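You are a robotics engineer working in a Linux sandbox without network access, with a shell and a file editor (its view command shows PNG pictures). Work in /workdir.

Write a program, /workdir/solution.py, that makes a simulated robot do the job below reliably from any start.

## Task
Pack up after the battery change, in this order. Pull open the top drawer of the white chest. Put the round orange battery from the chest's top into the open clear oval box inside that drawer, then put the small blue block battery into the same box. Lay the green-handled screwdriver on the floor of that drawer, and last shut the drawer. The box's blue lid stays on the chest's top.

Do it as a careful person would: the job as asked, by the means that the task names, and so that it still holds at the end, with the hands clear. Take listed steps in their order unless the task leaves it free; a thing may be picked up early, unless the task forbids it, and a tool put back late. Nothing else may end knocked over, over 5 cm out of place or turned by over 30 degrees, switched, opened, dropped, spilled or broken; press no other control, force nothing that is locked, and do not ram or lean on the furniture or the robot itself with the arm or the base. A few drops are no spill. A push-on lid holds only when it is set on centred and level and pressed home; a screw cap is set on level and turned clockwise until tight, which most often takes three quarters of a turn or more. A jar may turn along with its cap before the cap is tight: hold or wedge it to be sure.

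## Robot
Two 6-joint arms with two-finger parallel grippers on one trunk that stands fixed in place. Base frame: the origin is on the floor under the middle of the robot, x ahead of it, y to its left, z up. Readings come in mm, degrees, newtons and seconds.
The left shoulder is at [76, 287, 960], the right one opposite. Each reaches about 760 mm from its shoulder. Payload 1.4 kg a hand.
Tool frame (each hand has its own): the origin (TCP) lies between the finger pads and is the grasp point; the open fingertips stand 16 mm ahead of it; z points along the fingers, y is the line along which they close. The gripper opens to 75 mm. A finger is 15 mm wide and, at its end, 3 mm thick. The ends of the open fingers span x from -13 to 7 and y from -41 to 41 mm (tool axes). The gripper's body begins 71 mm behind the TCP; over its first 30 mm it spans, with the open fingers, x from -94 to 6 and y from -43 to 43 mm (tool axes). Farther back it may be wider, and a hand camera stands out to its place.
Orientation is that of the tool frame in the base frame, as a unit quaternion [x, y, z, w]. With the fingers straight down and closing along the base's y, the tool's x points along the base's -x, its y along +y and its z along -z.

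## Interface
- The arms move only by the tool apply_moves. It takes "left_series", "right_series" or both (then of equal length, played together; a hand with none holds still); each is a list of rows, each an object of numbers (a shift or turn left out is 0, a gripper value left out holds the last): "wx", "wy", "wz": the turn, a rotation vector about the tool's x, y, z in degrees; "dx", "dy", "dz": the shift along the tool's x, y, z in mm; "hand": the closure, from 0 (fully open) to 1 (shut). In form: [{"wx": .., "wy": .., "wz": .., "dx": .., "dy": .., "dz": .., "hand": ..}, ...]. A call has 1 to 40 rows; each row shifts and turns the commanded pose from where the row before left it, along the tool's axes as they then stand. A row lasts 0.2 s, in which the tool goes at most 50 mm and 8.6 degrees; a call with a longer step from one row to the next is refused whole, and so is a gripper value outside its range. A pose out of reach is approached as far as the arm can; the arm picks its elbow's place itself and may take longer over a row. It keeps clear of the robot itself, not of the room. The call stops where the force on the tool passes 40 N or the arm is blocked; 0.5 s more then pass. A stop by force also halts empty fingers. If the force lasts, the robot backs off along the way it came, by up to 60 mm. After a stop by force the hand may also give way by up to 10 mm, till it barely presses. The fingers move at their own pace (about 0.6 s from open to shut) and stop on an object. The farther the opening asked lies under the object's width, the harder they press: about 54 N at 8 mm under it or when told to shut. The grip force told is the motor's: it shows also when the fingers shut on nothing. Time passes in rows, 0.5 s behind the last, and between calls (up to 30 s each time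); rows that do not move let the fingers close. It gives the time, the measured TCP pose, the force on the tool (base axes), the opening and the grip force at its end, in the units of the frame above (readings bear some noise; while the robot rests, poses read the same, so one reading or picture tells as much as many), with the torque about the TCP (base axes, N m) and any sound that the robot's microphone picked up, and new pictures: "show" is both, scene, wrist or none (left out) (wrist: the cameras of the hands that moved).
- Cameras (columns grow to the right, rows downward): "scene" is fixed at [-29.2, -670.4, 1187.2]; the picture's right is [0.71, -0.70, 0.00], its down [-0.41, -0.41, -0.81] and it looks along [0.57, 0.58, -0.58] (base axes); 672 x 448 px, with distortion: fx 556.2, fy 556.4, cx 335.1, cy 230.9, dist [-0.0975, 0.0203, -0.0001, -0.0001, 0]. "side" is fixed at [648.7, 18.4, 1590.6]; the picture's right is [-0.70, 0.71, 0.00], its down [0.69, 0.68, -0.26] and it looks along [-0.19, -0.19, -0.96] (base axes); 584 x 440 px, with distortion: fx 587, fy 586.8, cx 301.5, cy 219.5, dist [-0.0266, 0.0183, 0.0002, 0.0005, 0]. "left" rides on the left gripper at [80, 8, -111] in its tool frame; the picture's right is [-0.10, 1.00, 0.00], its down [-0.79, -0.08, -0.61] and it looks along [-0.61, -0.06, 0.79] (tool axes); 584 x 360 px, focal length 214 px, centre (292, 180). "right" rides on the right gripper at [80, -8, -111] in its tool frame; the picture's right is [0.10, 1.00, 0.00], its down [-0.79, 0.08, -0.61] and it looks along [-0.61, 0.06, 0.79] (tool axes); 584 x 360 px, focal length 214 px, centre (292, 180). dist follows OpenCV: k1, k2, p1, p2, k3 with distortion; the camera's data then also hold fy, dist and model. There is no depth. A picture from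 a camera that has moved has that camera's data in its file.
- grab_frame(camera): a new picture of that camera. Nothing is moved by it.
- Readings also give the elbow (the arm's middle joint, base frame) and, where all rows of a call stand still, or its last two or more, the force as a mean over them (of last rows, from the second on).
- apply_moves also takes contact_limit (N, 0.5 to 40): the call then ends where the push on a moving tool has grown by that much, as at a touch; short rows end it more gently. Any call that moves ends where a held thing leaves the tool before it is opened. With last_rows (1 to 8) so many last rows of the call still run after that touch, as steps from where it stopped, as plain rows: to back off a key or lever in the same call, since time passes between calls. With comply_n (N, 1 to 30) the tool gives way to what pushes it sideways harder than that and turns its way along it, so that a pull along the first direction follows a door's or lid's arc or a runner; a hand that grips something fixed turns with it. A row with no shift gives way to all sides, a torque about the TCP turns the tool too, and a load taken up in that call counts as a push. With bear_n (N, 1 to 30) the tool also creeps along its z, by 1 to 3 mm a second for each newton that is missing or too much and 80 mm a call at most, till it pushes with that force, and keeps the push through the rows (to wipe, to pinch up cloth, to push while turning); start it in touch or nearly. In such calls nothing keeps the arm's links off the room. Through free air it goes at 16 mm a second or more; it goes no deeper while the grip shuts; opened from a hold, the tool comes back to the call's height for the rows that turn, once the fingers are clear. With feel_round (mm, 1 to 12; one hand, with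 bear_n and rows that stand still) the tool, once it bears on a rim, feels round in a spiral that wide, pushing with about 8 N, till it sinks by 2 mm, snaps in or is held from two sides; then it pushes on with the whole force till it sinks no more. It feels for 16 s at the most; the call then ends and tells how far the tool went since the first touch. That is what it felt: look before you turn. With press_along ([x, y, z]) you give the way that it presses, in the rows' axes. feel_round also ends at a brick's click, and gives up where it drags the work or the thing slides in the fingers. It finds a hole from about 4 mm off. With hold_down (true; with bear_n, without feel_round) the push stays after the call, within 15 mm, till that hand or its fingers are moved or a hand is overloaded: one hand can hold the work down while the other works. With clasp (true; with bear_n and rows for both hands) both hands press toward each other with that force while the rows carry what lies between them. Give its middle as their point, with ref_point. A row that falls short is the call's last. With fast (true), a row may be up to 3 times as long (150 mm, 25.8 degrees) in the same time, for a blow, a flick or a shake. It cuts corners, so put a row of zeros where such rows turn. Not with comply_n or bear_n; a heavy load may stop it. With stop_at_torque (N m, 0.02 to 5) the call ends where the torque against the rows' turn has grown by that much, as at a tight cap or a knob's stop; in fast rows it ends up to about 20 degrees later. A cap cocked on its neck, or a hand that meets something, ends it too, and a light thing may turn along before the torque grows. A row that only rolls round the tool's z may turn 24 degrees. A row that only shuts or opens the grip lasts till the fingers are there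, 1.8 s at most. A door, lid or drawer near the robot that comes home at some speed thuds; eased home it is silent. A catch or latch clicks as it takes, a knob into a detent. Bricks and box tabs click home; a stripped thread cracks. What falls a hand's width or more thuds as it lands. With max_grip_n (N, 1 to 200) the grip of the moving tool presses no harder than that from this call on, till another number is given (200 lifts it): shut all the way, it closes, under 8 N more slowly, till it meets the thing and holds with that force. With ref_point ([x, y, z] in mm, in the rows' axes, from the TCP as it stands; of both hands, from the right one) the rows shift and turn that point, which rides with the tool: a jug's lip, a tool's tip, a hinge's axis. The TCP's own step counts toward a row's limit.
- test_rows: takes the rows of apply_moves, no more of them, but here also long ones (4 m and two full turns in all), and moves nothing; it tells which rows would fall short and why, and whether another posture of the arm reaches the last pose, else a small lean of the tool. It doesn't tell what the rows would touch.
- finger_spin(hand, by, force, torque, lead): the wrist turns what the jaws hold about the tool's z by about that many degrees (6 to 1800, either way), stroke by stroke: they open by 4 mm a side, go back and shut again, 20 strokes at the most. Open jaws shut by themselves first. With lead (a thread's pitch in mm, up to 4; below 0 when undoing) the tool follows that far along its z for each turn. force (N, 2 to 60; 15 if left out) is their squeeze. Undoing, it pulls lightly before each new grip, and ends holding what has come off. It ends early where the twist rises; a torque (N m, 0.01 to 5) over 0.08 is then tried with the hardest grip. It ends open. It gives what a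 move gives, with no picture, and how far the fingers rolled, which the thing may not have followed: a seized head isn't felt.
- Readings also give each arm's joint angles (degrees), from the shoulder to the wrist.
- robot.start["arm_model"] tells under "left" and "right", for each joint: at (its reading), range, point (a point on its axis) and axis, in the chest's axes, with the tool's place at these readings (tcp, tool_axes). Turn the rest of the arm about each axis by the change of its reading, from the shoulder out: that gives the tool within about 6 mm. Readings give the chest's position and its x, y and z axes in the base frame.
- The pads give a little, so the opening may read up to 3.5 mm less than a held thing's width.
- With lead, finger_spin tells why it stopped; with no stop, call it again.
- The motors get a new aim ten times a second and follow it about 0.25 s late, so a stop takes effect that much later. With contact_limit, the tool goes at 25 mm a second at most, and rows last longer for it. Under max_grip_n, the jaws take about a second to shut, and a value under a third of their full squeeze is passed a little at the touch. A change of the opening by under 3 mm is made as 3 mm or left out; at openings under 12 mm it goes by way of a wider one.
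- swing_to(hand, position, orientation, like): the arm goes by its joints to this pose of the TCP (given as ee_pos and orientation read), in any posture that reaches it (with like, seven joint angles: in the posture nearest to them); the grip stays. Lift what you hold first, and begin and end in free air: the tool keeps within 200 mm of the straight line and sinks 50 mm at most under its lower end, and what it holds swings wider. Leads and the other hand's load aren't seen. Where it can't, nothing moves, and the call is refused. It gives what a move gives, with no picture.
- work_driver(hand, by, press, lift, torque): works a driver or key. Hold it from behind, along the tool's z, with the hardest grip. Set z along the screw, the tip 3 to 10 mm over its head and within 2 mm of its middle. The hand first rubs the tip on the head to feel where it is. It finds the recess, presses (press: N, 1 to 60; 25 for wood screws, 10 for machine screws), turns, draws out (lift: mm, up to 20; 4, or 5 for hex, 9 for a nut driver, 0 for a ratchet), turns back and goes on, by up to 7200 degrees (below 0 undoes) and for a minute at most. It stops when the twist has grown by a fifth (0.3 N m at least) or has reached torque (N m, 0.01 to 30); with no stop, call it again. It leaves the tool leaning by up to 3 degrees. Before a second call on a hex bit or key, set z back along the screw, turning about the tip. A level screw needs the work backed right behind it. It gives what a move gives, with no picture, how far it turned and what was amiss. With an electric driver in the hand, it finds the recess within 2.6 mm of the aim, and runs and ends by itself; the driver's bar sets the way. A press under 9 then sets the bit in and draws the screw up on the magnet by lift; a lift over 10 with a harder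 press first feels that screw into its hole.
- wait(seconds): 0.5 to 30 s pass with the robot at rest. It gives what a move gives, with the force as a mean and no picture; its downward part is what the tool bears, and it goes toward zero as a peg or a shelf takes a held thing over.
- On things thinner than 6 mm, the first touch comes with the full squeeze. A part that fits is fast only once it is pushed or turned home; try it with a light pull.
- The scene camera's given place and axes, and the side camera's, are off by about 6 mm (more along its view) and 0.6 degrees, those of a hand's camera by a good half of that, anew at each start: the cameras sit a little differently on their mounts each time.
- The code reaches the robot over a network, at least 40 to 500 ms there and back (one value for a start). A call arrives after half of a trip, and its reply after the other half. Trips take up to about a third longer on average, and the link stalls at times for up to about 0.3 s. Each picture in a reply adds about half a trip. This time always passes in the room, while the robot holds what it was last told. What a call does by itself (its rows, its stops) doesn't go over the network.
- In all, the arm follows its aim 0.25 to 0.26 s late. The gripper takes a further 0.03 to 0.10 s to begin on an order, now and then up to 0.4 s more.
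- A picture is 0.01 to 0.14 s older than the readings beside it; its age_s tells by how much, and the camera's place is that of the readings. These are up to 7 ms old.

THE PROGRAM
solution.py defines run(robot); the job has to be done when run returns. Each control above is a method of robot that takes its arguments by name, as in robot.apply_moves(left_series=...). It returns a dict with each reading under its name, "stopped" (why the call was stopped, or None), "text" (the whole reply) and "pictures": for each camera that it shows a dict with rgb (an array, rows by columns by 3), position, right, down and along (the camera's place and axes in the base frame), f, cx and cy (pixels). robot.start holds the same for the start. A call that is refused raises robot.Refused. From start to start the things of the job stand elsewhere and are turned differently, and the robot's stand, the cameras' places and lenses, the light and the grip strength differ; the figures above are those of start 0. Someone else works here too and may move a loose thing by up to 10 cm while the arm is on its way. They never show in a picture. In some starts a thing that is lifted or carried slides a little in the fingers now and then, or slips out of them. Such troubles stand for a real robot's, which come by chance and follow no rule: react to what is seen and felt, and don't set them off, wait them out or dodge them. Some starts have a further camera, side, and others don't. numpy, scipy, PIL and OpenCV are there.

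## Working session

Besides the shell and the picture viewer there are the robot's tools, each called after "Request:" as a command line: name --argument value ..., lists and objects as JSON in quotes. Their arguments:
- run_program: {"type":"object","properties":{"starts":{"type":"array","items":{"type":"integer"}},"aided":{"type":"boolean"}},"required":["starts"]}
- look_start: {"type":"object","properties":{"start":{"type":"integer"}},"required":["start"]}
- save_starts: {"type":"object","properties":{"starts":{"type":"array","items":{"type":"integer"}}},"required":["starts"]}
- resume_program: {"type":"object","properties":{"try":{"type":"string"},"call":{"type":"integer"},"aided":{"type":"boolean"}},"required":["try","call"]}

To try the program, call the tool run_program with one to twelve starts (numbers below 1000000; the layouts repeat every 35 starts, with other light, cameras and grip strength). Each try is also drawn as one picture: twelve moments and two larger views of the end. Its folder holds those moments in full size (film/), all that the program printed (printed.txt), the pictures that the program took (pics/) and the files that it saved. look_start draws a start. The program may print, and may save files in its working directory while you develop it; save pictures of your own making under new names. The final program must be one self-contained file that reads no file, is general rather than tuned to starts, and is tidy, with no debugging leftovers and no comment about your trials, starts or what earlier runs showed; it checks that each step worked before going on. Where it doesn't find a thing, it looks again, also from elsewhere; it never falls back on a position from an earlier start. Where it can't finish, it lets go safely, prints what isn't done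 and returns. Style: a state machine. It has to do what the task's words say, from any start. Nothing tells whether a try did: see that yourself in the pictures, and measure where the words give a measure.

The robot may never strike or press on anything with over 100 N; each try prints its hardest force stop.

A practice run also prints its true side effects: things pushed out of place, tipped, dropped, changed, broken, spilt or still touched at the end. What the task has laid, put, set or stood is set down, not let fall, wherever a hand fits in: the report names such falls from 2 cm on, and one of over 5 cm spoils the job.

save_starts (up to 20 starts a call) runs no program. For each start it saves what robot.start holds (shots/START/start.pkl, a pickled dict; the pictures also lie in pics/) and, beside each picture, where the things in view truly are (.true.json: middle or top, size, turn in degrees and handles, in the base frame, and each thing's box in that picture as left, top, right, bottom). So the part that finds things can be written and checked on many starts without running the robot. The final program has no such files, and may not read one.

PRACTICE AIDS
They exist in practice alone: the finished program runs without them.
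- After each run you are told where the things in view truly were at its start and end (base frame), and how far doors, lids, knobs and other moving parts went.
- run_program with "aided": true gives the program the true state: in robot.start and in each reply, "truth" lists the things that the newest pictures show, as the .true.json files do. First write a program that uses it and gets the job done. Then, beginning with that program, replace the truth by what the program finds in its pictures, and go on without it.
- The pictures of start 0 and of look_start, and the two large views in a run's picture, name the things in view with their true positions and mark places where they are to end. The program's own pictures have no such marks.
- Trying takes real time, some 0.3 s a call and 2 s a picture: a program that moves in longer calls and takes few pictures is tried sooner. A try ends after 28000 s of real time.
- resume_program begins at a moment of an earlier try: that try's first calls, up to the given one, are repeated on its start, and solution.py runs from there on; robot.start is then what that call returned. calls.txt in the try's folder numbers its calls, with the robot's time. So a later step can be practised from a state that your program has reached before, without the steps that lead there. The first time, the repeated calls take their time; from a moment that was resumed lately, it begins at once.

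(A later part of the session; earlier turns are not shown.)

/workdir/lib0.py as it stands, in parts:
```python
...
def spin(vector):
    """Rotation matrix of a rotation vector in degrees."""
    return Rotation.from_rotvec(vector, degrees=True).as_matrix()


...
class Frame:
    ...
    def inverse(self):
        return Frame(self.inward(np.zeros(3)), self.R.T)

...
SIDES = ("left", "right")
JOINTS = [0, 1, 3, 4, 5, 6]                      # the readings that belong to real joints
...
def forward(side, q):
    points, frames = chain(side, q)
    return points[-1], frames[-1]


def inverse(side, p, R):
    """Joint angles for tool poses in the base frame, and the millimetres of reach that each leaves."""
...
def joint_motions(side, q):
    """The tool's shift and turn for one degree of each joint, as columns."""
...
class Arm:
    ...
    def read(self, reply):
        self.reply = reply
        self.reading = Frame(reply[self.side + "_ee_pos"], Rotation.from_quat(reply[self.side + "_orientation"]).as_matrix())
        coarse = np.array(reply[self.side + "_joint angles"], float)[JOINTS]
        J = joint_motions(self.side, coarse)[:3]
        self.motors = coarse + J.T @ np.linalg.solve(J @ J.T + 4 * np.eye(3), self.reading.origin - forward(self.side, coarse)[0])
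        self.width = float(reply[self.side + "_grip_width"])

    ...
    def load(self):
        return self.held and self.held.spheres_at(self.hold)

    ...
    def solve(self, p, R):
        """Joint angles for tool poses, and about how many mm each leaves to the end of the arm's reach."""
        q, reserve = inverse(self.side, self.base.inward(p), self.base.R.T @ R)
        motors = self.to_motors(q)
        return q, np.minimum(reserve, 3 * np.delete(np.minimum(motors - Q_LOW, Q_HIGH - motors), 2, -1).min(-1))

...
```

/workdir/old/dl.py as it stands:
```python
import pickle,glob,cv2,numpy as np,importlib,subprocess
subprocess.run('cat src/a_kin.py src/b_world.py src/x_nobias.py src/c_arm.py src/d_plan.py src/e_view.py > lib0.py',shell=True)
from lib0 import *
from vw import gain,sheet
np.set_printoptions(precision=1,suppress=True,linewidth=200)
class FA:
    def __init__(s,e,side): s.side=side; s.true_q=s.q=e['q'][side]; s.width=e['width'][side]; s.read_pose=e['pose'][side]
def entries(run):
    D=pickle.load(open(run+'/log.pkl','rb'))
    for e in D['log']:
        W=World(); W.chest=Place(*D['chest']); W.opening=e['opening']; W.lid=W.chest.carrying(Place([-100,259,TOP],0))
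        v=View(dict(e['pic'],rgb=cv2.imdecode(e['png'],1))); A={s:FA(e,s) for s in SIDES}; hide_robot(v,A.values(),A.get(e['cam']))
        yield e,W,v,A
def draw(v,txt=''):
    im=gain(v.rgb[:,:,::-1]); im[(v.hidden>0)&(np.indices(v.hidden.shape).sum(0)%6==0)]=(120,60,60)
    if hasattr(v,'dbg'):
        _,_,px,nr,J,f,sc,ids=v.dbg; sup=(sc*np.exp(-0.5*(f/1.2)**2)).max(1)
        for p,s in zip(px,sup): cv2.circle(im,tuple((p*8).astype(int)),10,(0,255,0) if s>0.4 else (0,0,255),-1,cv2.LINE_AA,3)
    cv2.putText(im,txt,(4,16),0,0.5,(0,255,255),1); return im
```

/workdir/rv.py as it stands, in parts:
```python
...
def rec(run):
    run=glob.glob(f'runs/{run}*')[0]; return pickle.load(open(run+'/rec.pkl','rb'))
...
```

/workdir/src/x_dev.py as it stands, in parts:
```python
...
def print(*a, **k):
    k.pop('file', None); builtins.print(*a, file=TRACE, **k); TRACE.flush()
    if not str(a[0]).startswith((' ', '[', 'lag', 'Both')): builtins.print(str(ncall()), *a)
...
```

```bash
cd /workdir && cat src/x_dev.py build.sh audit.py tr.py near.py; ls runs | tail -30
```

```text
# ================================================================ development only
import pickle, time, traceback
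np.set_printoptions(precision=1, suppress=True, linewidth=200)
LOG = []; SNAPS = []
import builtins, io, types
TRACE = open('trace.txt', 'w')
def print(*a, **k):
    k.pop('file', None); builtins.print(*a, file=TRACE, **k); TRACE.flush()
    if not str(a[0]).startswith((' ', '[', 'lag', 'Both')): builtins.print(str(ncall()), *a)
class Snap(pickle.Pickler):
    def persistent_id(s, o):
        if isinstance(o, type) and globals().get(o.__name__) is o and o.__name__ in ('Job', 'Arm', 'World', 'Eyes', 'Thing', 'Screwdriver', 'Frame', 'View'): return o.__name__
        if isinstance(o, Recorder) or isinstance(o, View) or (isinstance(o, (types.FunctionType, types.MethodType)) and (getattr(o, '__module__', '') == __name__ or '<' in o.__qualname__)): return 'none'
def snap(job, tag):
    b = io.BytesIO(); replies = {a: a.reply for a in job.arms.values()}
    for a in replies: a.reply = {'stopped': None}
    try: Snap(b).dump(job)
    except Exception as e: print('  snap failed', e)
    for a, r in replies.items(): a.reply = r
    SNAPS.append((ncall(), tag, b.getvalue()))
class Recorder:
    def __init__(s, robot):
        s.robot, s.start, s.Refused, s.calls, s.truth = robot, robot.start, robot.Refused, [], {}
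        s.keep('start', {}, robot.start)
    def keep(s, name, kw, r):
        for t in r.get('truth', []): s.truth[t['name']] = t
        r = dict(r); r['pictures'] = {k: dict(p, rgb=cv2.imencode('.png', p['rgb'])[1]) for k, p in (r.get('pictures') or {}).items()}
        s.calls.append((name, kw, r))
    def __getattr__(s, name):
        def call(**kw):
            r = getattr(s.robot, name)(**kw); s.keep(name, kw, r)
            if r.get('stopped') or 'out of reach' in r.get('text', ''): print('   !!', len(s.calls) - 1, name, r.get('stopped'), r['text'][:260].replace('\n', ' '))
            return r
        return call
def traced(cls, name, after=None, before=None):
    f = getattr(cls, name) if isinstance(cls, type) else cls[name]
    def g(*a, **k):
        if before: before(*a, **k)
        r = f(*a, **k)
        if after: after(r, *a, **k)
        return r
    g.__name__ = name
    if isinstance(cls, type): setattr(cls, name, g)
    else: cls[name] = g
def pl(p): return p and f"{p.arm.side} cost {p.cost:.0f} {getattr(p,'values','')} p {getattr(p,'p','')} fall {getattr(p,'fall',0):.0f}"
REC = None; T0 = time.time()
def ncall(): return len(REC.calls) - 1
for n in ('find_chest', 'survey', 'open_drawer', 'find_the_box', 'choose_grasp', 'pick', 'deliver', 'confirm', 'shut_drawer', 'finish', 'recover', 'give_up'):
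    traced(Job, n, before=lambda j, n=n: snap(j, n) or print(f'[{ncall()}] {n} {j.todo[0].name if j.todo else ""} cpu {time.process_time():.0f}'))
def after_look(v, j, name):
    a = j.arms.get(name); W = j.world
    print(f'   look {ncall()} {name} {"sure" if v.sure else "UNSURE"} {getattr(v,"support",0):.2f} open {W.opening:.1f}', f'doubt {a.doubt():.1f}' if a else '', *[f'{t.name[:6]} {t.place.origin} {t.place.yaw:.0f} ±{t.doubt:.1f};' for t in v.things if t.name != 'blue lid'])
    LOG.append(dict(call=ncall(), cam=name, frame=(v.frame.origin, v.frame.R), hidden=np.packbits(v.hidden), white=j.eyes.white[name], opening=W.opening, sure=v.sure,
        robot=(W.robot.origin, W.robot.R), box=W.box and (W.box.origin, W.box.R), things={k: (t.place.origin, t.place.R) for k, t in W.things.items() if t.place is not None},
        truth=dict(REC.truth), held=a and a.held and (a.held.name, a.hold.origin, a.hold.R), mount=a and (a.mount.origin, a.mount.R), width=a and a.width))
traced(Job, 'look', after_look)
traced(Job, 'best_grasp', lambda p, j, t: print('   grasp', pl(p), p and ('axis', p.axis, 'total', round(p.total), 'relay' if p.relay else '')))
traced(Arm, 'trim', lambda r, a, p, R, *x, **k: print(f'   trim {ncall()} {a.tool().origin - p} at {p}'))
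traced(Arm, 'grip', lambda r, a, w: print(f'   grip {ncall()} {w:.0f} -> {a.width:.1f} tool {a.tool().origin}'))
traced(Arm, 'urge', lambda r, a, *x, **k: print(f'   urge {ncall()} {x[0]} {r} tool {a.tool().origin} F {np.array(a.reply[a.side + "_wrist_force"])}'))
traced(Thing, 'fit', lambda r, t, *a: setattr(t, 'last_fit', r))
traced(Thing, 'fit_hold', lambda r, t, v, w, tool, h: print(f'   hold {h.origin} -> {r.origin} turn {spin_of(r.R @ h.R.T)[1]:.1f} shown {t.last_fit[2]:.2f} agree {t.last_fit[1]:.2f}'))
traced(globals(), 'find_box', lambda r, *a, **k: print(f'   box {r[0].origin} {r[0].yaw:.1f} score {r[1]:.0f} rival {r[2]:.0f}'))
traced(globals(), 'plan_stroke', lambda r, a, g: print('   stroke', a.side, r and (round(r.cost), r.offset, r.R[:, 2].round(2).tolist(), r.end)))
for n in ('plan_into_box', 'plan_lay', 'plan_grasp'):
    traced(globals(), n, lambda r, *a, n=n, **k: (k.get('near') or (n == 'plan_lay' and a[-1] is not None and len(a) > 5)) and print('   ', n, pl(r)))
traced(Arm, 'route', lambda r, a, goal, *x: setattr(a, 'last_goal', goal) or (r is None and print('   no route', a.side, a.q, goal, x)))
def run(robot):
    global REC
    REC = Recorder(robot); job = None
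    try:
        job = Job(REC); job.work()
    except Exception:
        print('CRASH', traceback.format_exc())
    finally:
        if job: print('lag', *[np.round(a.lag, 2).tolist() for a in job.arms.values()], 'cpu', time.process_time())
        pickle.dump(dict(calls=REC.calls, log=LOG, snaps=SNAPS), open('rec.pkl', 'wb'))
#!/bin/bash
cd /workdir; if [ "$1" = final ]; then cat src/[a-w]_*.py > solution.py; else cat src/[a-x]_*.py $2 > solution.py; fi; python -m py_compile solution.py && wc -l solution.py
# python audit.py 016   -> one block per run
from tr import *
import re
def audit(run):
    D=pickle.load(open(run+'/rec.pkl','rb')); F=chest_of(D,D['log'][-1]); T=open(run+'/trace.txt').read()
    first={};last={};op=0;out=[]
    for k,c in enumerate(D['calls']):
        tr={t['name']:t for t in c[2].get('truth',[])}
        if 'top drawer' in tr: op=31-F.inward(np.array(tr['top drawer']['handles'][0],float))[1]-62
        for n,t in tr.items():
            if 'centre' in t and n!='top drawer':
                x=np.r_[F.inward(np.array(t['centre'],float)),wrap(t.get('yaw',0)-F.yaw)]
                if x[2]<560:
                    if 'top drawer' not in tr: continue
                    x[1]+=op
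                first.setdefault(n,x); last[n]=x
    for n in last:
        if 'oval' in n or 'lid' in n or 'stub' in n or 'flat' in n:
            d=np.linalg.norm((last[n]-first[n])[:3]); a=wrap(last[n][3]-first[n][3])
            if 'oval' in n: out.append(f'box{first[n][[0,1,3]].round().astype(int).tolist()}')
            if d>3 or abs(a)>2: out.append(f'{n[:8]} moved {d:.0f}/{a:.0f}')
    if 'oval box' in last:
        B=level(*last['oval box'])
        for n in ('zinc-carbon battery','block battery','cross-head screwdriver'):
            x=last.get(n); out.append(n[:5]+(' ?' if x is None else f' z{x[2]:.0f} '+('in' if oval_distance(B.inward(x[:3]),179,96)<0 else 'out')))
    falls=re.findall(r'plan_(?:into_box|lay) (\w)\w+ cost.* fall (\d+)',T); out.append('falls '+','.join(a+b for a,b in falls))
    tr=[np.linalg.norm(np.array(m.split(),float)) for m in re.findall(r'trim \d+ \[(.*?)\]',T)]; out.append(f'trim max {max(tr):.1f} n>3 {sum(t>3 for t in tr)}')
    out.append(f"unsure {T.count('UNSURE')} noroute {T.count('no route')} stops {T.count('!!')} relay {T.count(chr(39)+'relay')} cpu {re.findall(r'cpu ([0-9]+)',T)[-1]}")
    print(run[5:],'DONE' if 'Both batt' in T else 'FAIL','; '.join(out))
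    for l in T.split('\n'):
        if '!!' in l: print('     ',l.strip()[:150].split(' t: ')[0])
for a in sys.argv[1:]:
    for run in sorted(glob.glob(f'runs/{a}*')): audit(run)
# truth over time in the chest frame:  python tr.py RUN [names]
from rv import *
def chest_of(D,e):
    T=D['calls'][0][2]['truth']; t=[t for t in T if t['name']=='top drawer']
    if not t: return Frame(*e['robot']).inverse()
    t=t[0]; n=unit(t['axis']); C=np.column_stack([np.cross(-n,[0,0,1]),-n,[0,0,1]]); o=np.array(t['handles'][0])+31*C[:,1]; o[2]=0; return Frame(o,C)
if __name__=='__main__':
    D=rec(sys.argv[1]); F=chest_of(D,D['log'][-1]); last={}
    for k,c in enumerate(D['calls']):
        for t in c[2].get('truth',[]):
            if 'centre' in t and any(n in t['name'] for n in sys.argv[2:] or ['box','batt','screw','lid']):
                x=np.r_[F.inward(np.array(t['centre'],float)),wrap(t.get('yaw',0)-F.yaw)]
                if t['name'] not in last or np.abs(x-last[t['name']]).max()>1.5: print(k,t['name'],x,t.get('size')); last[t['name']]=x
# nearest parts at given calls:  python near.py RUN side calls...
from tr import *
D=rec(sys.argv[1]); side=sys.argv[2]
for c in map(int,sys.argv[3:]):
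    S=[x for x in D['snaps'] if x[0]>=c][0]; J=Unsnap(io.BytesIO(S[2])).load(); a=J.arms[side]; a.read(D['calls'][c][2]); a.other.read(D['calls'][c][2]); W=J.world
    C,r=arm_spheres(side,a.q,a.width); P=a.base.outward(C); T=a.tool(); print(c,'tool',T.origin,'z',T.R[:,2].round(2).tolist(),'x',T.R[:,0].round(2).tolist())
    for n,d in (('fixed',W.fixed_distance(P[None])[0]-r),('loose',W.loose_distance(P[None],list(W.things.values()))[0]-r),('own',np.where(np.arange(len(r))<len(r)-LINKS,1,np.arange(len(r))>len(r)-LINKS+1)*(body_distance(C)-r-999)+999)):
        k=np.argsort(d)[:2]; print('   ',n,*[f'{d[i]:.0f} #{i-len(r)} local {T.inward(P[i])} r{r[i]:.0f} at {P[i]};' for i in k])
014_start7
014_start9
015_start12
015_start2
015_start6
015_start7
016_start13
016_start18
016_start20
016_start22
016_start29
016_start3
016_start31
016_start6
017_start1
017_start11
017_start14
017_start23
017_start24
017_start4
017_start5
017_start8
018_start15
018_start16
018_start17
018_start19
018_start21
018_start25
018_start26
018_start27
```

```bash
cd /workdir && export OMP_NUM_THREADS=1 OPENBLAS_NUM_THREADS=1; sed -n '/choose_grasp blue/,/choose_grasp screw/p' runs/018_start17/trace.txt | cut -c1-230 | head -120; cat t17.py | head -60; cat rv.py
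```

```text
[67] choose_grasp blue battery cpu 25
   look 68 scene sure 0.82 open 291.0  blue b [ 92.6  46.  611.7] 5 ±3.1; screwd [140.4 195.  611.8] 168 ±2.7;
   grasp left cost 0 [ 0.1 -0.   1.6  0.4  0.9] p [ 97.9  46.3 619. ] fall 0 ('axis', 1, 'total', 27, '')
[68] pick blue battery cpu 39
   grip 70 50 -> 49.8 tool [ -33.2 -350.4 1156.3]
   look 73 left sure 0.85 open 291.1 doubt 2.4 blue b [ 93.6  47.3 611.7] -0 ±1.5; screwd [141.2 197.  611.8] 168 ±1.7;
    plan_grasp left cost 3 [-0.1  0.4 -1.3  0.2  0.9] p [ 98.2  47.3 619.2] fall 0
   look 75 left sure 0.86 open 291.1 doubt 2.3 blue b [ 94.2  47.2 611.7] 1 ±1.5; screwd [142.  196.9 611.8] 168 ±1.7;
    plan_grasp left cost 0 [-0.1  0.3 -0.7  0.1  0.9] p [ 98.8  47.2 619.2] fall 0
   trim 78 [-0.   0.5  0.4] at [ 98.8  47.2 629.2]
   trim 79 [-0.  -1.   0.2] at [ 98.8  47.2 619.2]
   grip 80 0 -> 25.9 tool [ 98.3  47.7 619.5]
[81] deliver blue battery cpu 40
   look 82 left sure 0.85 open 291.2 doubt 2.1 screwd [140.8 197.1 611.8] 168 ±1.7;
   hold [-4.6  0.   7.5] -> [-5.7  0.   9.9] turn 7.9 shown 0.75 agree 0.98
   look 85 left sure 0.83 open 291.4 doubt 2.7
   hold [-5.7  0.   9.9] -> [-6.4  0.   9.9] turn 0.8 shown 0.74 agree 0.98
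   box [ -4.7 -31.7 425. ] 107.6 score 29 rival 14
    plan_into_box left cost 28 [ 142.8   20.7 -168.5   -7.8   -8.     0.8    2.1] p [ 20.9 -35.6 482.5] fall 39
   trim 90 [0.3 1.2 0.1] at [ 31.4 -43.6 562. ]
   !! 91 apply_moves stopped in row 6 (left hand): the force on the tool changed by as much as was asked; the commanded pose now lies on the row's line, as far along as the tool got t: 217.8 left_ee_pos: [408.9, 7.1, 543.2] left_o
   !! 94 apply_moves stopped in row 2 (left hand): the force on the tool passed its limit at 40 N (the readings are from after the stop); the commanded pose is now the measured one t: 223.1 left_ee_pos: [404.0, 7.2, 541.6] left_or
   trim 94 [11.3 11.4 22.2] at [ 25.1 -38.8 514.3]
   !! 95 apply_moves stopped in row 4 (left hand): the force on the tool changed by as much as was asked; the commanded pose now lies on the row's line, as far along as the tool got t: 225.2 left_ee_pos: [403.5, 5.5, 541.3] left_o
   !! 97 apply_moves stopped in row 7 (left hand): the force on the tool passed its limit at 45 N (the readings are from after the stop); the commanded pose is now the measured one t: 229.2 left_ee_pos: [400.1, 12.6, 517.5] left_o
   trim 97 [14.4  1.5 30.4] at [ 20.9 -35.6 482.5]
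deliver: the hand is held up with the blue battery
[97] recover blue battery cpu 42
[98] deliver blue battery cpu 42
   look 99 left sure 0.83 open 291.4 doubt 2.6
   hold [-6.4  0.   9.9] -> [-6.2  0.   9.8] turn -0.5 shown 0.74 agree 0.98
   look 103 left sure 0.86 open 291.5 doubt 2.5 orange [-26.2  -5.3 431.9] 107 ±1.7;
   hold [-6.2  0.   9.8] -> [-2.3  0.  17.4] turn 35.2 shown 0.74 agree 0.86
   box [-17.  -33.8 425. ] 103.8 score 22 rival 12
deliver: the clear box has been moved
[104] recover blue battery cpu 44
[104] find_the_box blue battery cpu 44
   look 105 scene sure 0.84 open 291.4  screwd [140.8 197.1 611.8] 168 ±1.7;
   look 106 side sure 0.89 open 291.3  screwd [140.8 197.1 611.8] 168 ±1.7;
   look 108 left sure 0.93 open 291.3 doubt 1.9 orange [-26.2  -5.3 431.9] 107 ±1.7;
   no route left [ 33.2  52.6 109.8  21.1  75.8 -13.7] [  6.6  32.2 138.3   3.7  64.1 -40. ] (42, True)
   no route left [ 33.2  52.6 109.8  21.1  75.8 -13.7] [  6.6  32.2 138.3   3.7  64.1 -40. ] (15.0, True)
   look 110 left sure 0.88 open 291.2 doubt 1.9 orange [-26.2  -5.3 431.9] 107 ±1.7;
   no route left [  6.9  31.  136.9   7.3  63.7 -39.3] [41.  68.2 90.4 21.9 89.3 35.6] (42, True)
   no route left [  6.9  31.  136.9   7.3  63.7 -39.3] [41.  68.2 90.4 21.9 89.3 35.6] (15.0, True)
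   no route left [  6.9  31.  136.9   7.3  63.7 -39.3] [41.  68.2 90.4 21.9 89.3 35.6] (42, False)
   look 112 left sure 0.89 open 291.3 doubt 1.7 screwd [140.8 197.1 611.8] 168 ±1.7;
   box [-19.2 -33.4 425. ] 102.3 score 72 rival 46
[112] deliver blue battery cpu 67
   look 113 left sure 0.88 open 291.3 doubt 1.5 screwd [140.8 197.1 611.8] 168 ±1.7;
   hold [-2.3  0.  17.4] -> [-5.9  0.  11.8] turn -23.0 shown 0.73 agree 0.91
   look 116 left sure 0.82 open 291.3 doubt 2.1
   hold [-5.9  0.  11.8] -> [-4.3  0.  15.9] turn 15.2 shown 0.74 agree 0.94
   box [-18.2 -33.9 425. ] 103.0 score 26 rival 16
    plan_into_box left cost 22 [ 11.5  18.1  17.2 -34.5  -3.8   0.7   2. ] p [-16.7 -68.6 480.2] fall 31
   trim 122 [0.4 0.7 6.6] at [-28.4 -70.9 568.9]
   trim 127 [-2.  10.7 10.4] at [-21.4 -69.5 515.7]
   !! 128 apply_moves stopped in row 7 (left hand): the force on the tool changed by as much as was asked; the commanded pose now lies on the row's line, as far along as the tool got t: 315.4 left_ee_pos: [427.7, 67.0, 525.4] left
   trim 133 [-1.1  2.5  0.4] at [-16.7 -68.6 480.2]
   grip 134 32 -> 31.6 tool [-17.9 -65.5 480.8]
[135] confirm blue battery cpu 69
   look 136 left sure 0.86 open 291.4 doubt 1.9
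[136] choose_grasp screwdriver cpu 69
from dl import *
V=pickle.load(open('views.pkl','rb'))
def world_of(s,box=None,opening=None):
    W,A,E=setup(load(s)); F=true_chest(s); W.robot=F.inverse(); T,_,_=layout(s); W.things=known_things()
    for a in A.values(): a.base=W.robot
    for k,n in dict(cell='zinc-carbon battery',block='block battery',driver='cross-head screwdriver').items():
        t=T[n]; y=t['yaw']-F.yaw+90*(k=='block'); c=F.inward(np.array(t['centre'],float))+heading(y)*dict(cell=-4.5,block=1.9,driver=-45.5)[k]
        c[2]=TOP+dict(cell=7.1,block=8.7,driver=9)[k]; W.things[k].place=level(*c,y)
    W.things['lid'].place=level(-100,259,608.5,0)
    W.opening=widest_opening(W)
    if box is not None: W.box=level(box[0],box[1]-W.opening,FLOOR,box[2])
    return W,A,E
BOX={}
for run in V:
    s=int(run.split('start')[1]); x=V[run][-1]; b=[k for k in x['T'] if 'oval' in k]
    if b: t=x['T'][b[0]]; BOX[s]=(t['c'][0],t['c'][1]+x['true_opening'],t['a'])
if __name__=='__main__':
  for s in list(BOX)[int(sys.argv[1])::2]:
    W,A,E=world_of(s,BOX[s]); print('==',s,W.opening,np.array(BOX[s]))
    for k in ('cell','block'):
        th=W.things[k]
        for side,a in A.items():
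            t0=time.time(); g=cheapest(plan_grasp(a,th,ax,f) for ax in (1,) for f in (1,-1)); t1=time.time()
            hold=g.hold if g else Frame((0,0,10),DOWN)
            p=plan_into_box(a,th,hold)
            print(k,side,'grasp',g and (round(g.cost),g.values[:4]),'| box',p and (round(p.cost),'fall',round(p.fall),p.values[1:]),round(t1-t0,1),round(time.time()-t1,1))
from dl import *
def rec(run):
    run=glob.glob(f'runs/{run}*')[0]; return pickle.load(open(run+'/rec.pkl','rb'))
def view_of(D,e):
    pic=dict(D['calls'][e['call']][2]['pictures'][e['cam']]); pic['rgb']=cv2.imdecode(pic['rgb'],1)
    v=View(pic,Frame(*e['frame']),e['white']); v.hidden=np.unpackbits(e['hidden'])[:v.hidden.size].reshape(v.hidden.shape); v.sure=e['sure']
    W=World(); W.opening=e['opening']; W.robot=Frame(*e['robot']); W.box=e['box'] and Frame(*e['box']); W.things=known_things()
    for k,f in e['things'].items(): W.things[k].place=Frame(*f)
    return v,W,pic
def draw(D,e,marks=True):
    v,W,pic=view_of(D,e); im=gain(pic['rgb'][:,:,::-1]).copy()
    if marks:
        P=chest_outline(W,v)[0]
        if len(P): dots(im,v.project(P),(0,255,0),5)
        if W.box is not None:
            for z,l,w,_ in BOX_RINGS: dots(im,v.project(W.box.outward(oval_points(l,w,(z-FLOOR,),10))),(0,200,255),6)
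        for t in W.things.values():
            if t.place is not None and t.name!='blue lid' and v.depth(t.place.origin)>20: dots(im,v.project(t.place.outward(t.points[::2])),(255,0,255),4)
        if e['held']:
            t=[t for t in W.things.values() if t.name==e['held'][0]][0]; f=v.frame.carrying(Frame(*e['mount']).inverse()).carrying(Frame(*e['held'][1:]))
            dots(im,v.project(f.outward(np.vstack([t.points[::2],t.spheres[-1:,:3]]))),(0,0,255),5)
    cv2.putText(im,f"{e['call']} {e['cam']}",(4,16),0,0.5,(0,255,255),1); return im
if __name__=='__main__':
    ims=[]
    for a in sys.argv[2:]:
        run,cs=a.split(':'); D=rec(run)
        for c in cs.split(','):
            ims+=[draw(D,e,not c.endswith('r')) for e in D['log'] if e['call']==int(c.rstrip('r'))]
    sheet(ims,int(sys.argv[1]))
import io
class Unsnap(pickle.Unpickler):
    def persistent_load(s,n): return None if n=='none' else globals()[n]
def snap(run,tag,n=0,call=None):
    S=[x for x in rec(run)['snaps'] if x[1]==tag and (call is None or x[0]==call)]; return Unsnap(io.BytesIO(S[n][2])).load()
```

```bash
cd /workdir && export OMP_NUM_THREADS=1 OPENBLAS_NUM_THREADS=1; cat > t32.py <<'E'
from tr import *
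import re
rows=[]
for run in sorted(glob.glob('runs/01[5-8]*')):
    D=pickle.load(open(run+'/rec.pkl','rb')); T=open(run+'/trace.txt').read(); R=D['log'][-1]['robot'][1]
    for m in re.finditer(r'trim (\d+) \[(.*?)\] at \[(.*?)\]',T):
        c=int(m[1]); e=np.array(m[2].split(),float); k=c
        while 'contact_limit' not in D['calls'][k][1]: k-=1
        side=[s for s in SIDES if s+'_series' in D['calls'][k][1]][0]
        es=[np.linalg.norm(e+R@(np.array(D['calls'][j][2][side+'_ee_pos'])-D['calls'][c][2][side+'_ee_pos'])) for j in range(k,c+1)]
        rows.append((es[0],es[-1],max(es),c-k,run[5:],c,np.array(es),np.array(m[3].split(),float)))
a=np.array([r[:4] for r in rows]); print(len(a),np.percentile(a,[50,90,97,99,100],axis=0))
for r in sorted(rows,key=lambda r:-r[2])[:25]: print(r[4:])
E
python t32.py
```

```text
583 [[ 1.9  1.   2.2  1. ]
 [ 4.   2.4  5.3  4. ]
 [ 5.9  3.9  7.2  4. ]
 [ 9.   5.1  9.8  4. ]
 [57.5 33.7 57.5  5. ]]
('018_start17', 97, array([57.5, 57.5, 33.7]), array([ 20.9, -35.6, 482.5]))
('018_start17', 133, array([45. , 45.3, 11.8,  8.2,  1.9,  2.8]), array([-16.7, -68.6, 480.2]))
('018_start17', 94, array([29.2, 29.4, 25.9, 27.4]), array([ 25.1, -38.8, 514.3]))
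('018_start17', 127, array([ 9.7, 13.3, 14.9, 15. , 15.1]), array([-21.4, -69.5, 515.7]))
('018_start17', 122, array([11.5,  6.4, 12.2,  8.1,  6.6]), array([-28.4, -70.9, 568.9]))
('015_start12', 175, array([10.9, 11.2, 11.3,  9.9,  9.7]), array([ 135.4, -115.1,  448.6]))
('016_start3', 122, array([6.2, 9.5, 4.8, 0.5]), array([ -36.9, -107.3,  542.8]))
('016_start18', 26, array([3.1, 4.4, 9. , 1.8]), array([  1. , -33.4, 492. ]))
('016_start3', 91, array([1.4, 3.9, 8.8, 0.3]), array([-25.8, -91.6, 520.3]))
('016_start3', 124, array([8.8, 1.1]), array([ -39.5, -106.1,  523.7]))
('016_start29', 75, array([6.1, 7.7, 8.6, 5.1, 1.3]), array([-109.1, -126.2,  522.3]))
('015_start12', 135, array([2.6, 4.2, 8.3, 2.1, 1.6]), array([ 59.1, -87. , 561.1]))
('016_start29', 111, array([1.5, 8.3, 0.5]), array([ -90.1, -158.4,  518.8]))
('015_start12', 168, array([2.5, 3.8, 8.2, 1.9, 1.7]), array([ 134.5, -118. ,  571.6]))
('016_start3', 150, array([7.9, 2.9, 1.4, 0.5]), array([ 87.3, -93.1, 565.8]))
('016_start29', 125, array([2.1, 7.4, 1.6, 1.3]), array([132.9, 218.9, 630.2]))
('017_start1', 130, array([7.3, 7.2, 6.2, 6.4, 4.3]), array([  46.1, -117.7,  444.6]))
('017_start8', 185, array([7.2, 1.4, 1.8, 5.1, 1.1]), array([ -82. , -190.5,  442.4]))
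('016_start31', 101, array([3.9, 7.2, 3. , 6.3, 2.8]), array([ -54. , -148.9,  500.6]))
('017_start8', 165, array([3.7, 7.2, 2.5, 1.6, 0.6]), array([155. ,  20.6, 628. ]))
('016_start13', 72, array([7. , 3.5, 3.6, 6.7, 1.8]), array([ 23.8, -72.7, 565.7]))
('016_start6', 151, array([7. , 0.8]), array([  69. , -103.5,  494.9]))
('017_start24', 64, array([1.7, 2.1, 7. , 1.5, 1.1]), array([-35.3, 143.7, 618.1]))
('017_start24', 28, array([5.2, 6.9, 2.2, 2.8, 1. ]), array([  2.5, -33.5, 492. ]))
('016_start6', 115, array([6.2, 2.4, 6.9, 6.1, 3.9]), array([-56.7, -80.9, 533. ]))
```

```bash
cd /workdir && export OMP_NUM_THREADS=1 OPENBLAS_NUM_THREADS=1; cat > t33.py <<'E'
from tr import *
np.set_printoptions(precision=2,suppress=True,linewidth=200)
def motors(side,reply):
    coarse = np.array(reply[side + "_joint angles"], float)[JOINTS]
    J = joint_motions(side, coarse)[:3]
    return coarse + J.T @ np.linalg.solve(J @ J.T + 4 * np.eye(3), np.array(reply[side+'_ee_pos']) - forward(side, coarse)[0])
def history(run):
    D=pickle.load(open(run+'/rec.pkl','rb')); out={s:[] for s in SIDES}
    pose={s:forward(s,motors(s,D['calls'][0][2])) for s in SIDES}
    for k,(name,kw,r) in enumerate(D['calls']):
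        for s in SIDES:
            if s+'_series' in kw:
                p,R=pose[s]; path=[inverse(s,p,R)[0]]
                for row in kw[s+'_series']:
                    p=p+R@[row.get(n,0) for n in ('dx','dy','dz')]; R=R@spin([row.get(n,0) for n in ('wx','wy','wz')]); path.append(inverse(s,p,R)[0])
                m=motors(s,r); out[s].append(dict(call=k,path=np.array(path),aim=path[-1],m=m,kw={a:b for a,b in kw.items() if 'series' not in a},stopped=r['stopped'],F=np.array(r[s+'_wrist_force']),w=r[s+'_grip_width'],t=r['t']))
                pose[s]=forward(s,m) if r['stopped'] or 'out of reach' in r['text'] else (p,R)
    return out
if __name__=='__main__':
  for a in sys.argv[1:]:
    run,lo,hi=a.split(':'); H=history(glob.glob(f'runs/{run}')[0])
    for s in SIDES:
        for b,h in zip(H[s],H[s][1:]):
            if int(lo)<=h['call']<=int(hi): print(h['call'],s[0],len(h['path'])-1,'daim',h['aim']-b['aim'],'dm',h['m']-b['m'],'trail',h['aim']-h['m'],h['kw'] and 'c')
    print()
E
python t33.py 016_start3:86:93 016_start29:107:113 018_start17:117:127 016_start18:22:26 015_start12:130:135
```

```text
86 r 2 daim [ 0.    0.01 -0.85  1.27 -0.64  0.  ] dm [-0.01  0.02  0.    0.1  -0.4   0.  ] trail [ 0.23  1.28 -0.67  0.97 -0.35  0.5 ] {}
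87 r 2 daim [ 0.    0.01 -0.24  0.89  0.    0.  ] dm [ 0.    0.11 -0.4   1.2  -0.    0.  ] trail [ 0.23  1.18 -0.51  0.67 -0.35  0.5 ] {}
88 r 4 daim [-0.15  6.25 -8.81  2.29  0.1  -0.09] dm [-0.11  6.23 -8.8   2.6  -0.    0.  ] trail [ 0.18  1.21 -0.52  0.37 -0.26  0.41] c
89 r 2 daim [-0.    0.01  0.04 -1.29  0.    0.  ] dm [ 0.03  0.13 -0.28 -0.99  0.09 -0.  ] trail [ 0.15  1.09 -0.2   0.06 -0.35  0.41] {}
90 r 2 daim [-0.08 -1.49  1.04  1.13  0.    0.  ] dm [-0.06 -0.09  1.17  0.88 -0.11  0.01] trail [ 0.14 -0.31 -0.33  0.32 -0.23  0.4 ] {}
91 r 3 daim [-0.    0.03 -1.02 -0.46  0.   -0.  ] dm [ 0.03 -0.07 -0.67 -0.54  0.09 -0.09] trail [ 0.11 -0.2  -0.69  0.39 -0.32  0.49] {}
92 r 1 daim [0. 0. 0. 0. 0. 0.] dm [ 0.02  0.   -0.04  0.03  0.02 -0.01] trail [ 0.09 -0.2  -0.65  0.36 -0.34  0.5 ] {}
93 r 5 daim [  0.41 -14.15  18.83  -4.14   0.27   0.62] dm [  0.1  -13.67  17.68  -3.4   -0.09  -0.  ] trail [ 0.4  -0.68  0.5  -0.38  0.02  1.12] {}

107 r 2 daim [ 0.    0.01 -1.    0.92  0.    0.  ] dm [ 0.01 -0.07  0.08  0.18 -0.    0.  ] trail [ 0.19  0.39 -0.58  0.24  0.06 -0.02] {}
108 r 2 daim [ 0.    0.11 -0.44  0.18  0.    0.  ] dm [ 0.   -0.   -0.41  0.29 -0.    0.  ] trail [ 0.19  0.5  -0.6   0.13  0.07 -0.02] {}
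109 r 4 daim [  0.09   7.08 -11.58   4.45   0.06   0.02] dm [  0.05   7.13 -11.88   4.51   0.01  -0.  ] trail [ 0.23  0.45 -0.3   0.07  0.11  0.01] c
110 r 3 daim [0.   0.01 1.1  0.03 0.   0.  ] dm [0.03 0.45 0.21 0.52 0.19 0.1 ] trail [ 0.2   0.01  0.59 -0.42 -0.08 -0.09] {}
111 r 5 daim [ 0.   -1.93  0.   -1.55 -0.35 -0.  ] dm [-0.03 -0.52  0.24 -0.87 -0.19 -0.2 ] trail [ 0.23 -1.4   0.36 -1.1  -0.25  0.11] {}
112 r 1 daim [0. 0. 0. 0. 0. 0.] dm [ 0.   -0.08  0.05 -0.25 -0.1   0.  ] trail [ 0.22 -1.32  0.31 -0.86 -0.14  0.11] {}
113 r 5 daim [ -0.17 -15.06  23.77  -8.22   0.05   0.03] dm [  0.03 -14.94  23.23  -8.29   0.19   0.  ] trail [ 0.02 -1.44  0.85 -0.78 -0.29  0.13] {}

118 l 3 daim [-0.31 -3.4   1.55  0.39  0.88 -0.6 ] dm [-0.35 -1.62  0.42  0.72  0.22 -0.4 ] trail [-0.3   1.36  0.32 -2.76  1.51 -0.33] c
119 l 4 daim [0.   1.85 0.33 0.   0.   0.  ] dm [-0.09  0.13  0.92 -0.37  0.2  -0.31] trail [-0.21  3.07 -0.27 -2.39  1.31 -0.02] {}
120 l 3 daim [ 0.31 -0.   -1.4  -0.    0.    0.  ] dm [ 0.23  0.09 -1.11 -0.13 -0.02 -0.19] trail [-0.14  2.99 -0.55 -2.26  1.33  0.17] {}
121 l 2 daim [-0.22  0.    0.9   0.    0.    0.59] dm [-0.22  0.02  0.36  0.57  0.01  0.19] trail [-0.14  2.97 -0.01 -2.83  1.32  0.57] {}
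122 l 2 daim [ 0.17  0.    0.15  0.    0.   -0.  ] dm [ 0.09 -0.01  0.42 -0.28  0.    0.1 ] trail [-0.06  2.98 -0.28 -2.55  1.31  0.46] {}
123 l 6 daim [ 1.07 10.5  -8.98 -2.65 -0.04  1.24] dm [ 0.89  9.91 -7.75 -2.94  0.    1.29] trail [ 0.12  3.57 -1.52 -2.26  1.27  0.41] c
124 l 2 daim [ 0.18 -0.   -0.72 -0.   -0.    0.  ] dm [ 0.34  0.06 -0.51 -0.42 -0.02  0.41] trail [-0.04  3.51 -1.73 -1.84  1.29 -0.  ] {}
125 l 2 daim [-0.25  0.   -0.21  0.    0.   -1.06] dm [-0.1   0.01 -0.1  -0.18  0.   -1.01] trail [-0.19  3.5  -1.84 -1.66  1.29 -0.05] {}
126 l 2 daim [-0.06  0.   -0.11 -0.    0.    0.55] dm [-0.01 -0.    0.03 -0.17  0.    0.4 ] trail [-0.24  3.51 -1.99 -1.49  1.29  0.1 ] {}
127 l 2 daim [ 0.   -0.   -0.15  0.11  0.    0.  ] dm [-0.01  0.   -0.   -0.    0.01 -0.  ] trail [-0.22  3.51 -2.13 -1.38  1.28  0.1 ] {}

23 l 5 daim [  0.75  11.12 -19.6    8.64   0.99   0.88] dm [  0.88  10.28 -18.97   9.07   0.58   0.89] trail [-0.02  0.86 -0.41  0.22  0.23  0.07] c
24 l 4 daim [-0.38 -1.39  0.02 -1.05  0.    0.  ] dm [-0.26 -0.06 -0.37 -0.69  0.12  0.1 ] trail [-0.13 -0.47 -0.01 -0.14  0.11 -0.04] {}
25 l 3 daim [ 0.27  0.12  1.04  0.67 -0.8   0.  ] dm [ 0.19  0.    1.43  0.11 -0.2  -0.1 ] trail [-0.06 -0.35 -0.4   0.41 -0.5   0.06] {}
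26 l 2 daim [-0.12  0.03 -1.15  0.14  0.    0.  ] dm [-0.05 -0.06 -0.83  0.19 -0.01  0.1 ] trail [-0.14 -0.26 -0.72  0.37 -0.48 -0.03] {}

131 r 2 daim [-0.34  0.64 -1.74  3.03 -0.04  0.48] dm [-0.13  0.43 -0.65  2.36 -0.2   0.5 ] trail [ 0.08  0.56 -0.45 -0.04  0.1   0.19] c
132 r 2 daim [-0.    0.22 -0.28 -1.5   0.51 -0.  ] dm [-0.11  0.2  -0.49 -1.09  0.11  0.1 ] trail [ 0.19  0.57 -0.25 -0.46  0.5   0.09] {}
133 r 3 daim [0.35 0.01 1.01 1.23 0.   0.  ] dm [0.29 0.2  0.9  0.7  0.1  0.1 ] trail [ 0.26  0.39 -0.14  0.07  0.4  -0.01] {}
134 r 5 daim [-0.26 -1.55 -0.94  0.06  0.   -0.  ] dm [-0.16 -0.28 -0.51  0.21  0.2   0.1 ] trail [ 0.15 -0.88 -0.57 -0.08  0.2  -0.11] {}
135 r 3 daim [ 0.    1.32 -0.18 -0.77 -0.61 -0.63] dm [ 0.06  0.13 -0.24 -0.56 -0.38 -0.2 ] trail [ 0.09  0.31 -0.5  -0.28 -0.03 -0.53] {}
```

```bash
cd /workdir && export OMP_NUM_THREADS=1 OPENBLAS_NUM_THREADS=1; python t33.py 018_start17:72:140 | cut -c1-190; python near.py 018_start17 left 115 118 122
```

```text
72 l 3 daim [-0.03 -1.8  -0.02  0.65  0.7  -0.17] dm [-0.01 -0.07  0.25  0.24  0.41 -0.21] trail [ 0.13 -0.62 -0.91  0.42  0.41  0.09] c
74 l 5 daim [ 0.23  7.18 -5.2  -2.21 -0.38 -2.47] dm [ 0.25  6.22 -7.12 -0.84  0.19 -1.89] trail [ 0.11  0.33  1.02 -0.96 -0.16 -0.48] c
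76 l 3 daim [ 0.04  1.17  0.66 -0.8  -0.59 -0.25] dm [ 0.01  0.72  1.8  -1.81 -0.2  -0.6 ] trail [ 0.13  0.78 -0.12  0.04 -0.55 -0.13] c
77 l 2 daim [-0.    0.46 -1.94  1.56 -0.17  0.61] dm [ 0.    0.44 -1.54  1.35 -0.4   0.09] trail [ 0.13  0.8  -0.52  0.26 -0.32  0.38] {}
78 l 2 daim [ 0.    0.01  0.03 -0.63  0.69  0.32] dm [ 0.01  0.18 -0.46 -0.07  0.2   0.31] trail [ 0.12  0.63 -0.02 -0.31  0.17  0.39] {}
79 l 3 daim [ 0.02  1.81 -1.29 -0.52  0.07 -0.1 ] dm [-0.    1.78 -1.27 -0.26 -0.01  0.09] trail [ 0.14  0.66 -0.04 -0.57  0.25  0.2 ] c
80 l 1 daim [0. 0. 0. 0. 0. 0.] dm [-0.04 -0.01 -0.02 -0.32  0.01 -0.1 ] trail [ 0.18  0.67 -0.01 -0.25  0.24  0.29] {}
81 l 6 daim [ -0.18 -10.35   7.13   2.73   0.02  -0.48] dm [-0.08 -8.49  7.29  2.09 -0.   -0.1 ] trail [ 0.08 -1.19 -0.18  0.39  0.26 -0.09] {}
84 l 13 daim [ -3.68  -4.83  52.07 -61.97  14.6    4.21] dm [ -3.3   -6.69  52.08 -60.7   14.5    4.  ] trail [-0.3   0.67 -0.19 -0.87  0.37  0.12] {}
87 l 2 daim [-0.05  0.45 -0.46  1.04  0.5   0.94] dm [-0.14  0.46 -0.4   0.7   0.42  0.9 ] trail [-0.21  0.66 -0.24 -0.54  0.45  0.16] c
88 l 2 daim [ 0.    0.01  0.04 -0.78  0.    0.  ] dm [-0.04  0.17 -0.09 -1.09  0.28 -0.  ] trail [-0.17  0.5  -0.12 -0.22  0.17  0.16] {}
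89 l 3 daim [-0.   -1.56  0.04  0.99 -0.6  -0.  ] dm [-0.05 -0.11  0.01  1.2  -0.38 -0.1 ] trail [-0.12 -0.95 -0.08 -0.43 -0.05  0.26] {}
90 l 2 daim [ 0.3   0.1   0.04 -0.55  0.48  0.  ] dm [ 0.23  0.02 -0.05 -0.68  0.39 -0.  ] trail [-0.04 -0.87  0.01 -0.3   0.05  0.26] {}
91 l 6 daim [-1.06 11.57 -9.2  -0.97 -0.67 -1.12] dm [-0.57  6.27 -7.07 -1.29 -2.57 -0.3 ] trail [-0.53  4.44 -2.11  0.01  1.95 -0.55] c
93 l 6 daim [ 0.1   0.25 -0.13  0.39  0.38 -0.03] dm [-0.23  0.49 -0.93  1.29 -0.33 -0.5 ] trail [-0.2   4.19 -1.31 -0.88  2.65 -0.09] {}
94 l 2 daim [-0.13  1.19 -1.1  -1.14  0.96  0.  ] dm [-0.17 -0.27 -0.54  2.08 -1.71 -0.2 ] trail [-0.16  5.65 -1.88 -4.1   5.32  0.11] {}
95 l 10 daim [-0.41  6.06 -6.58  1.26 -0.93 -0.45] dm [-0.2   0.25 -1.08  1.41 -1.1  -0.6 ] trail [-0.37 11.46 -7.38 -4.26  5.49  0.26] c
97 l 10 daim [ 0.01 -0.    0.01  0.   -0.    0.38] dm [-0.33  4.47 -3.88  1.25  0.31 -0.19] trail [-0.03  6.98 -3.49 -5.5   5.17  0.83] {}
98 l 6 daim [  1.49 -19.16  17.46   0.97   0.32   1.31] dm [  1.14 -14.49  14.67  -1.66   3.48   1.79] trail [ 0.32  2.32 -0.69 -2.87  2.01  0.35] {}
101 l 40 daim [  -5.87    4.57  -11.57   17.45  -30.7  -180.88] dm [  -5.69    3.43  -11.29   16.71  -29.8  -180.5 ] trail [ 0.14  3.46 -0.98 -2.12  1.12 -0.03] {}
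102 l 2 daim [ 0.11  0.1  -0.03 -0.   -0.16 -2.07] dm [-0.04  0.02 -0.01  0.09 -0.18 -2.  ] trail [ 0.29  3.54 -1.   -2.21  1.15 -0.1 ] {}
107 l 16 daim [ -0.24 -22.81  21.2    8.67   3.39  76.2 ] dm [ -0.11 -21.15  19.61   9.52   3.    75.2 ] trail [ 0.15  1.88  0.59 -3.07  1.54  0.9 ] {}
109 l 15 daim [-26.66 -20.27  28.6  -16.01 -12.7  -26.65] dm [-26.41 -21.56  27.19 -13.92 -12.09 -25.6 ] trail [-0.1   3.17  2.   -5.16  0.93 -0.15] {}
111 l 11 daim [ 34.34  35.8  -47.37  18.48  25.8   75.37] dm [ 34.02  35.5  -44.69  15.41  25.19  74.5 ] trail [ 0.22  3.47 -0.69 -2.09  1.53  0.73] {}
115 l 26 daim [ -12.16    9.87   -8.94   -0.85  -18.89 -124.85] dm [ -11.6    10.2    -8.82   -0.51  -18.2  -124.  ] trail [-0.33  3.14 -0.8  -2.43  0.84 -0.12] {}
118 l 3 daim [-0.31 -3.4   1.55  0.39  0.88 -0.6 ] dm [-0.35 -1.62  0.42  0.72  0.22 -0.4 ] trail [-0.3   1.36  0.32 -2.76  1.51 -0.33] c
119 l 4 daim [0.   1.85 0.33 0.   0.   0.  ] dm [-0.09  0.13  0.92 -0.37  0.2  -0.31] trail [-0.21  3.07 -0.27 -2.39  1.31 -0.02] {}
120 l 3 daim [ 0.31 -0.   -1.4  -0.    0.    0.  ] dm [ 0.23  0.09 -1.11 -0.13 -0.02 -0.19] trail [-0.14  2.99 -0.55 -2.26  1.33  0.17] {}
121 l 2 daim [-0.22  0.    0.9   0.    0.    0.59] dm [-0.22  0.02  0.36  0.57  0.01  0.19] trail [-0.14  2.97 -0.01 -2.83  1.32  0.57] {}
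122 l 2 daim [ 0.17  0.    0.15  0.    0.   -0.  ] dm [ 0.09 -0.01  0.42 -0.28  0.    0.1 ] trail [-0.06  2.98 -0.28 -2.55  1.31  0.46] {}
123 l 6 daim [ 1.07 10.5  -8.98 -2.65 -0.04  1.24] dm [ 0.89  9.91 -7.75 -2.94  0.    1.29] trail [ 0.12  3.57 -1.52 -2.26  1.27  0.41] c
124 l 2 daim [ 0.18 -0.   -0.72 -0.   -0.    0.  ] dm [ 0.34  0.06 -0.51 -0.42 -0.02  0.41] trail [-0.04  3.51 -1.73 -1.84  1.29 -0.  ] {}
125 l 2 daim [-0.25  0.   -0.21  0.    0.   -1.06] dm [-0.1   0.01 -0.1  -0.18  0.   -1.01] trail [-0.19  3.5  -1.84 -1.66  1.29 -0.05] {}
126 l 2 daim [-0.06  0.   -0.11 -0.    0.    0.55] dm [-0.01 -0.    0.03 -0.17  0.    0.4 ] trail [-0.24  3.51 -1.99 -1.49  1.29  0.1 ] {}
127 l 2 daim [ 0.   -0.   -0.15  0.11  0.    0.  ] dm [-0.01  0.   -0.   -0.    0.01 -0.  ] trail [-0.22  3.51 -2.13 -1.38  1.28  0.1 ] {}
128 l 9 daim [ 0.8   7.63 -7.64 -0.24 -0.02  0.77] dm [-0.61  1.66 -3.58  4.33 -3.   -1.2 ] trail [ 1.19  9.47 -6.2  -5.94  4.26  2.06] c
130 l 8 daim [ 0.14 -1.    1.9   1.56 -0.99 -0.02] dm [ 1.28  8.46 -4.5  -3.12  2.77  1.2 ] trail [ 0.04  0.01  0.21 -1.26  0.5   0.84] {}
131 l 4 daim [ 0.   -2.39  0.77 -1.48  0.38  0.76] dm [-0.04 -1.06  0.34 -2.98  1.32  1.5 ] trail [ 0.09 -1.32  0.64  0.24 -0.44  0.1 ] {}
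132 l 5 daim [-0.    1.51  0.1   2.27 -1.68 -1.19] dm [ 0.16  0.1   0.22  1.66 -0.79 -0.51] trail [-0.07  0.1   0.52  0.84 -1.33 -0.58] {}
133 l 2 daim [-0.25  0.01 -0.46 -0.71  0.15  0.  ] dm [-0.13  0.06 -0.38 -0.4  -0.03 -0.2 ] trail [-0.19  0.05  0.44  0.53 -1.15 -0.38] {}
134 l 1 daim [0. 0. 0. 0. 0. 0.] dm [-0.03 -0.02  0.01 -0.09 -0.09  0.  ] trail [-0.17  0.07  0.44  0.62 -1.06 -0.38] {}
135 l 9 daim [ -1.73 -19.51  16.16   3.75   0.12  -1.9 ] dm [ -1.13 -18.78  16.7    2.8    0.01  -1.1 ] trail [-0.77 -0.66 -0.11  1.58 -0.96 -1.19] {}
138 l 25 daim [ -29.25 -120.24   14.66   50.44   19.26   89.18] dm [ -20.51 -123.02   15.63   52.24   26.61   92.9 ] trail [-9.51  2.13 -1.07 -0.22 -8.3  -4.91] {}
139 r 1 daim [0. 0. 0. 0. 0. 0.] dm [-0.   -0.07  0.18  0.05  0.   -0.  ] trail [ 0.85 -0.43  0.75  0.09  0.79  0.4 ] {}
140 r 22 daim [ 14.71 118.26 -35.17 -28.15   1.26 -19.75] dm [ 15.32 116.45 -34.87 -27.09   1.98 -19.2 ] trail [ 0.24  1.38  0.45 -0.98  0.07 -0.16] {}

115 tool [-24.6 -68.9 568.5] z [0.31, 0.06, -0.95] x [-0.9, -0.29, -0.32]
    fixed 36 #-142 local [-58.   21.4 -34. ] r1 at [ 10.7 -33.7 618.4]; 37 #-145 local [-47.5  22.5 -34. ] r1 at [  0.9 -35.7 615. ];
    loose 28 #-21 local [ -44.    0. -110.] r31 at [-19.6 -62.8 686.7]; 37 #-41 local [-65.  35. -90.] r8 at [ -4.7 -22.1 673.2];
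    own 146 #-9 local [-125.7 -205.4 -414.8] r30 at [  19.  -253.7 1009. ]; 169 #-8 local [-132.1 -149.5 -429.5] r52 at [   3.6 -199.4 1022.9];
118 tool [-28.8 -65.2 578.6] z [0.31, 0.07, -0.95] x [-0.9, -0.29, -0.32]
    fixed 37 #-158 local [-45.  19. -25.] r1 at [ -1.5 -35.8 616. ]; 38 #-161 local [-35.  20. -25.] r1 at [-10.8 -37.8 612.8];
    loose 37 #-42 local [-65.  35. -79.] r8 at [ -4.8 -18.5 673.1]; 38 #-21 local [ -44.    0. -110.] r31 at [-23.  -60.1 696.8];
    own 144 #-9 local [-125.2 -207.  -412.3] r30 at [  18.1 -255.5 1014.6]; 174 #-8 local [-131.5 -151.5 -428. ] r52 at [   2.6 -201.7 1030.1];
122 tool [-27.9 -70.2 575.5] z [0.31, 0.06, -0.95] x [-0.91, -0.29, -0.31]
    fixed 40 #-142 local [-58.   21.4 -34. ] r1 at [  7.9 -35.1 625.2]; 41 #-145 local [-47.5  22.5 -34. ] r1 at [ -2.  -37.1 621.9];
    loose 35 #-21 local [ -44.   -0. -110.] r31 at [-22.  -64.  693.7]; 37 #-35 local [-44.  35. -90.] r8 at [-26.1 -29.4 673.5];
    own 144 #-9 local [-125.2 -205.8 -412.8] r30 at [  18.1 -255.2 1013.8]; 173 #-8 local [-131.3 -150.4 -428.9] r52 at [   2.6 -201.4 1029.1];
```

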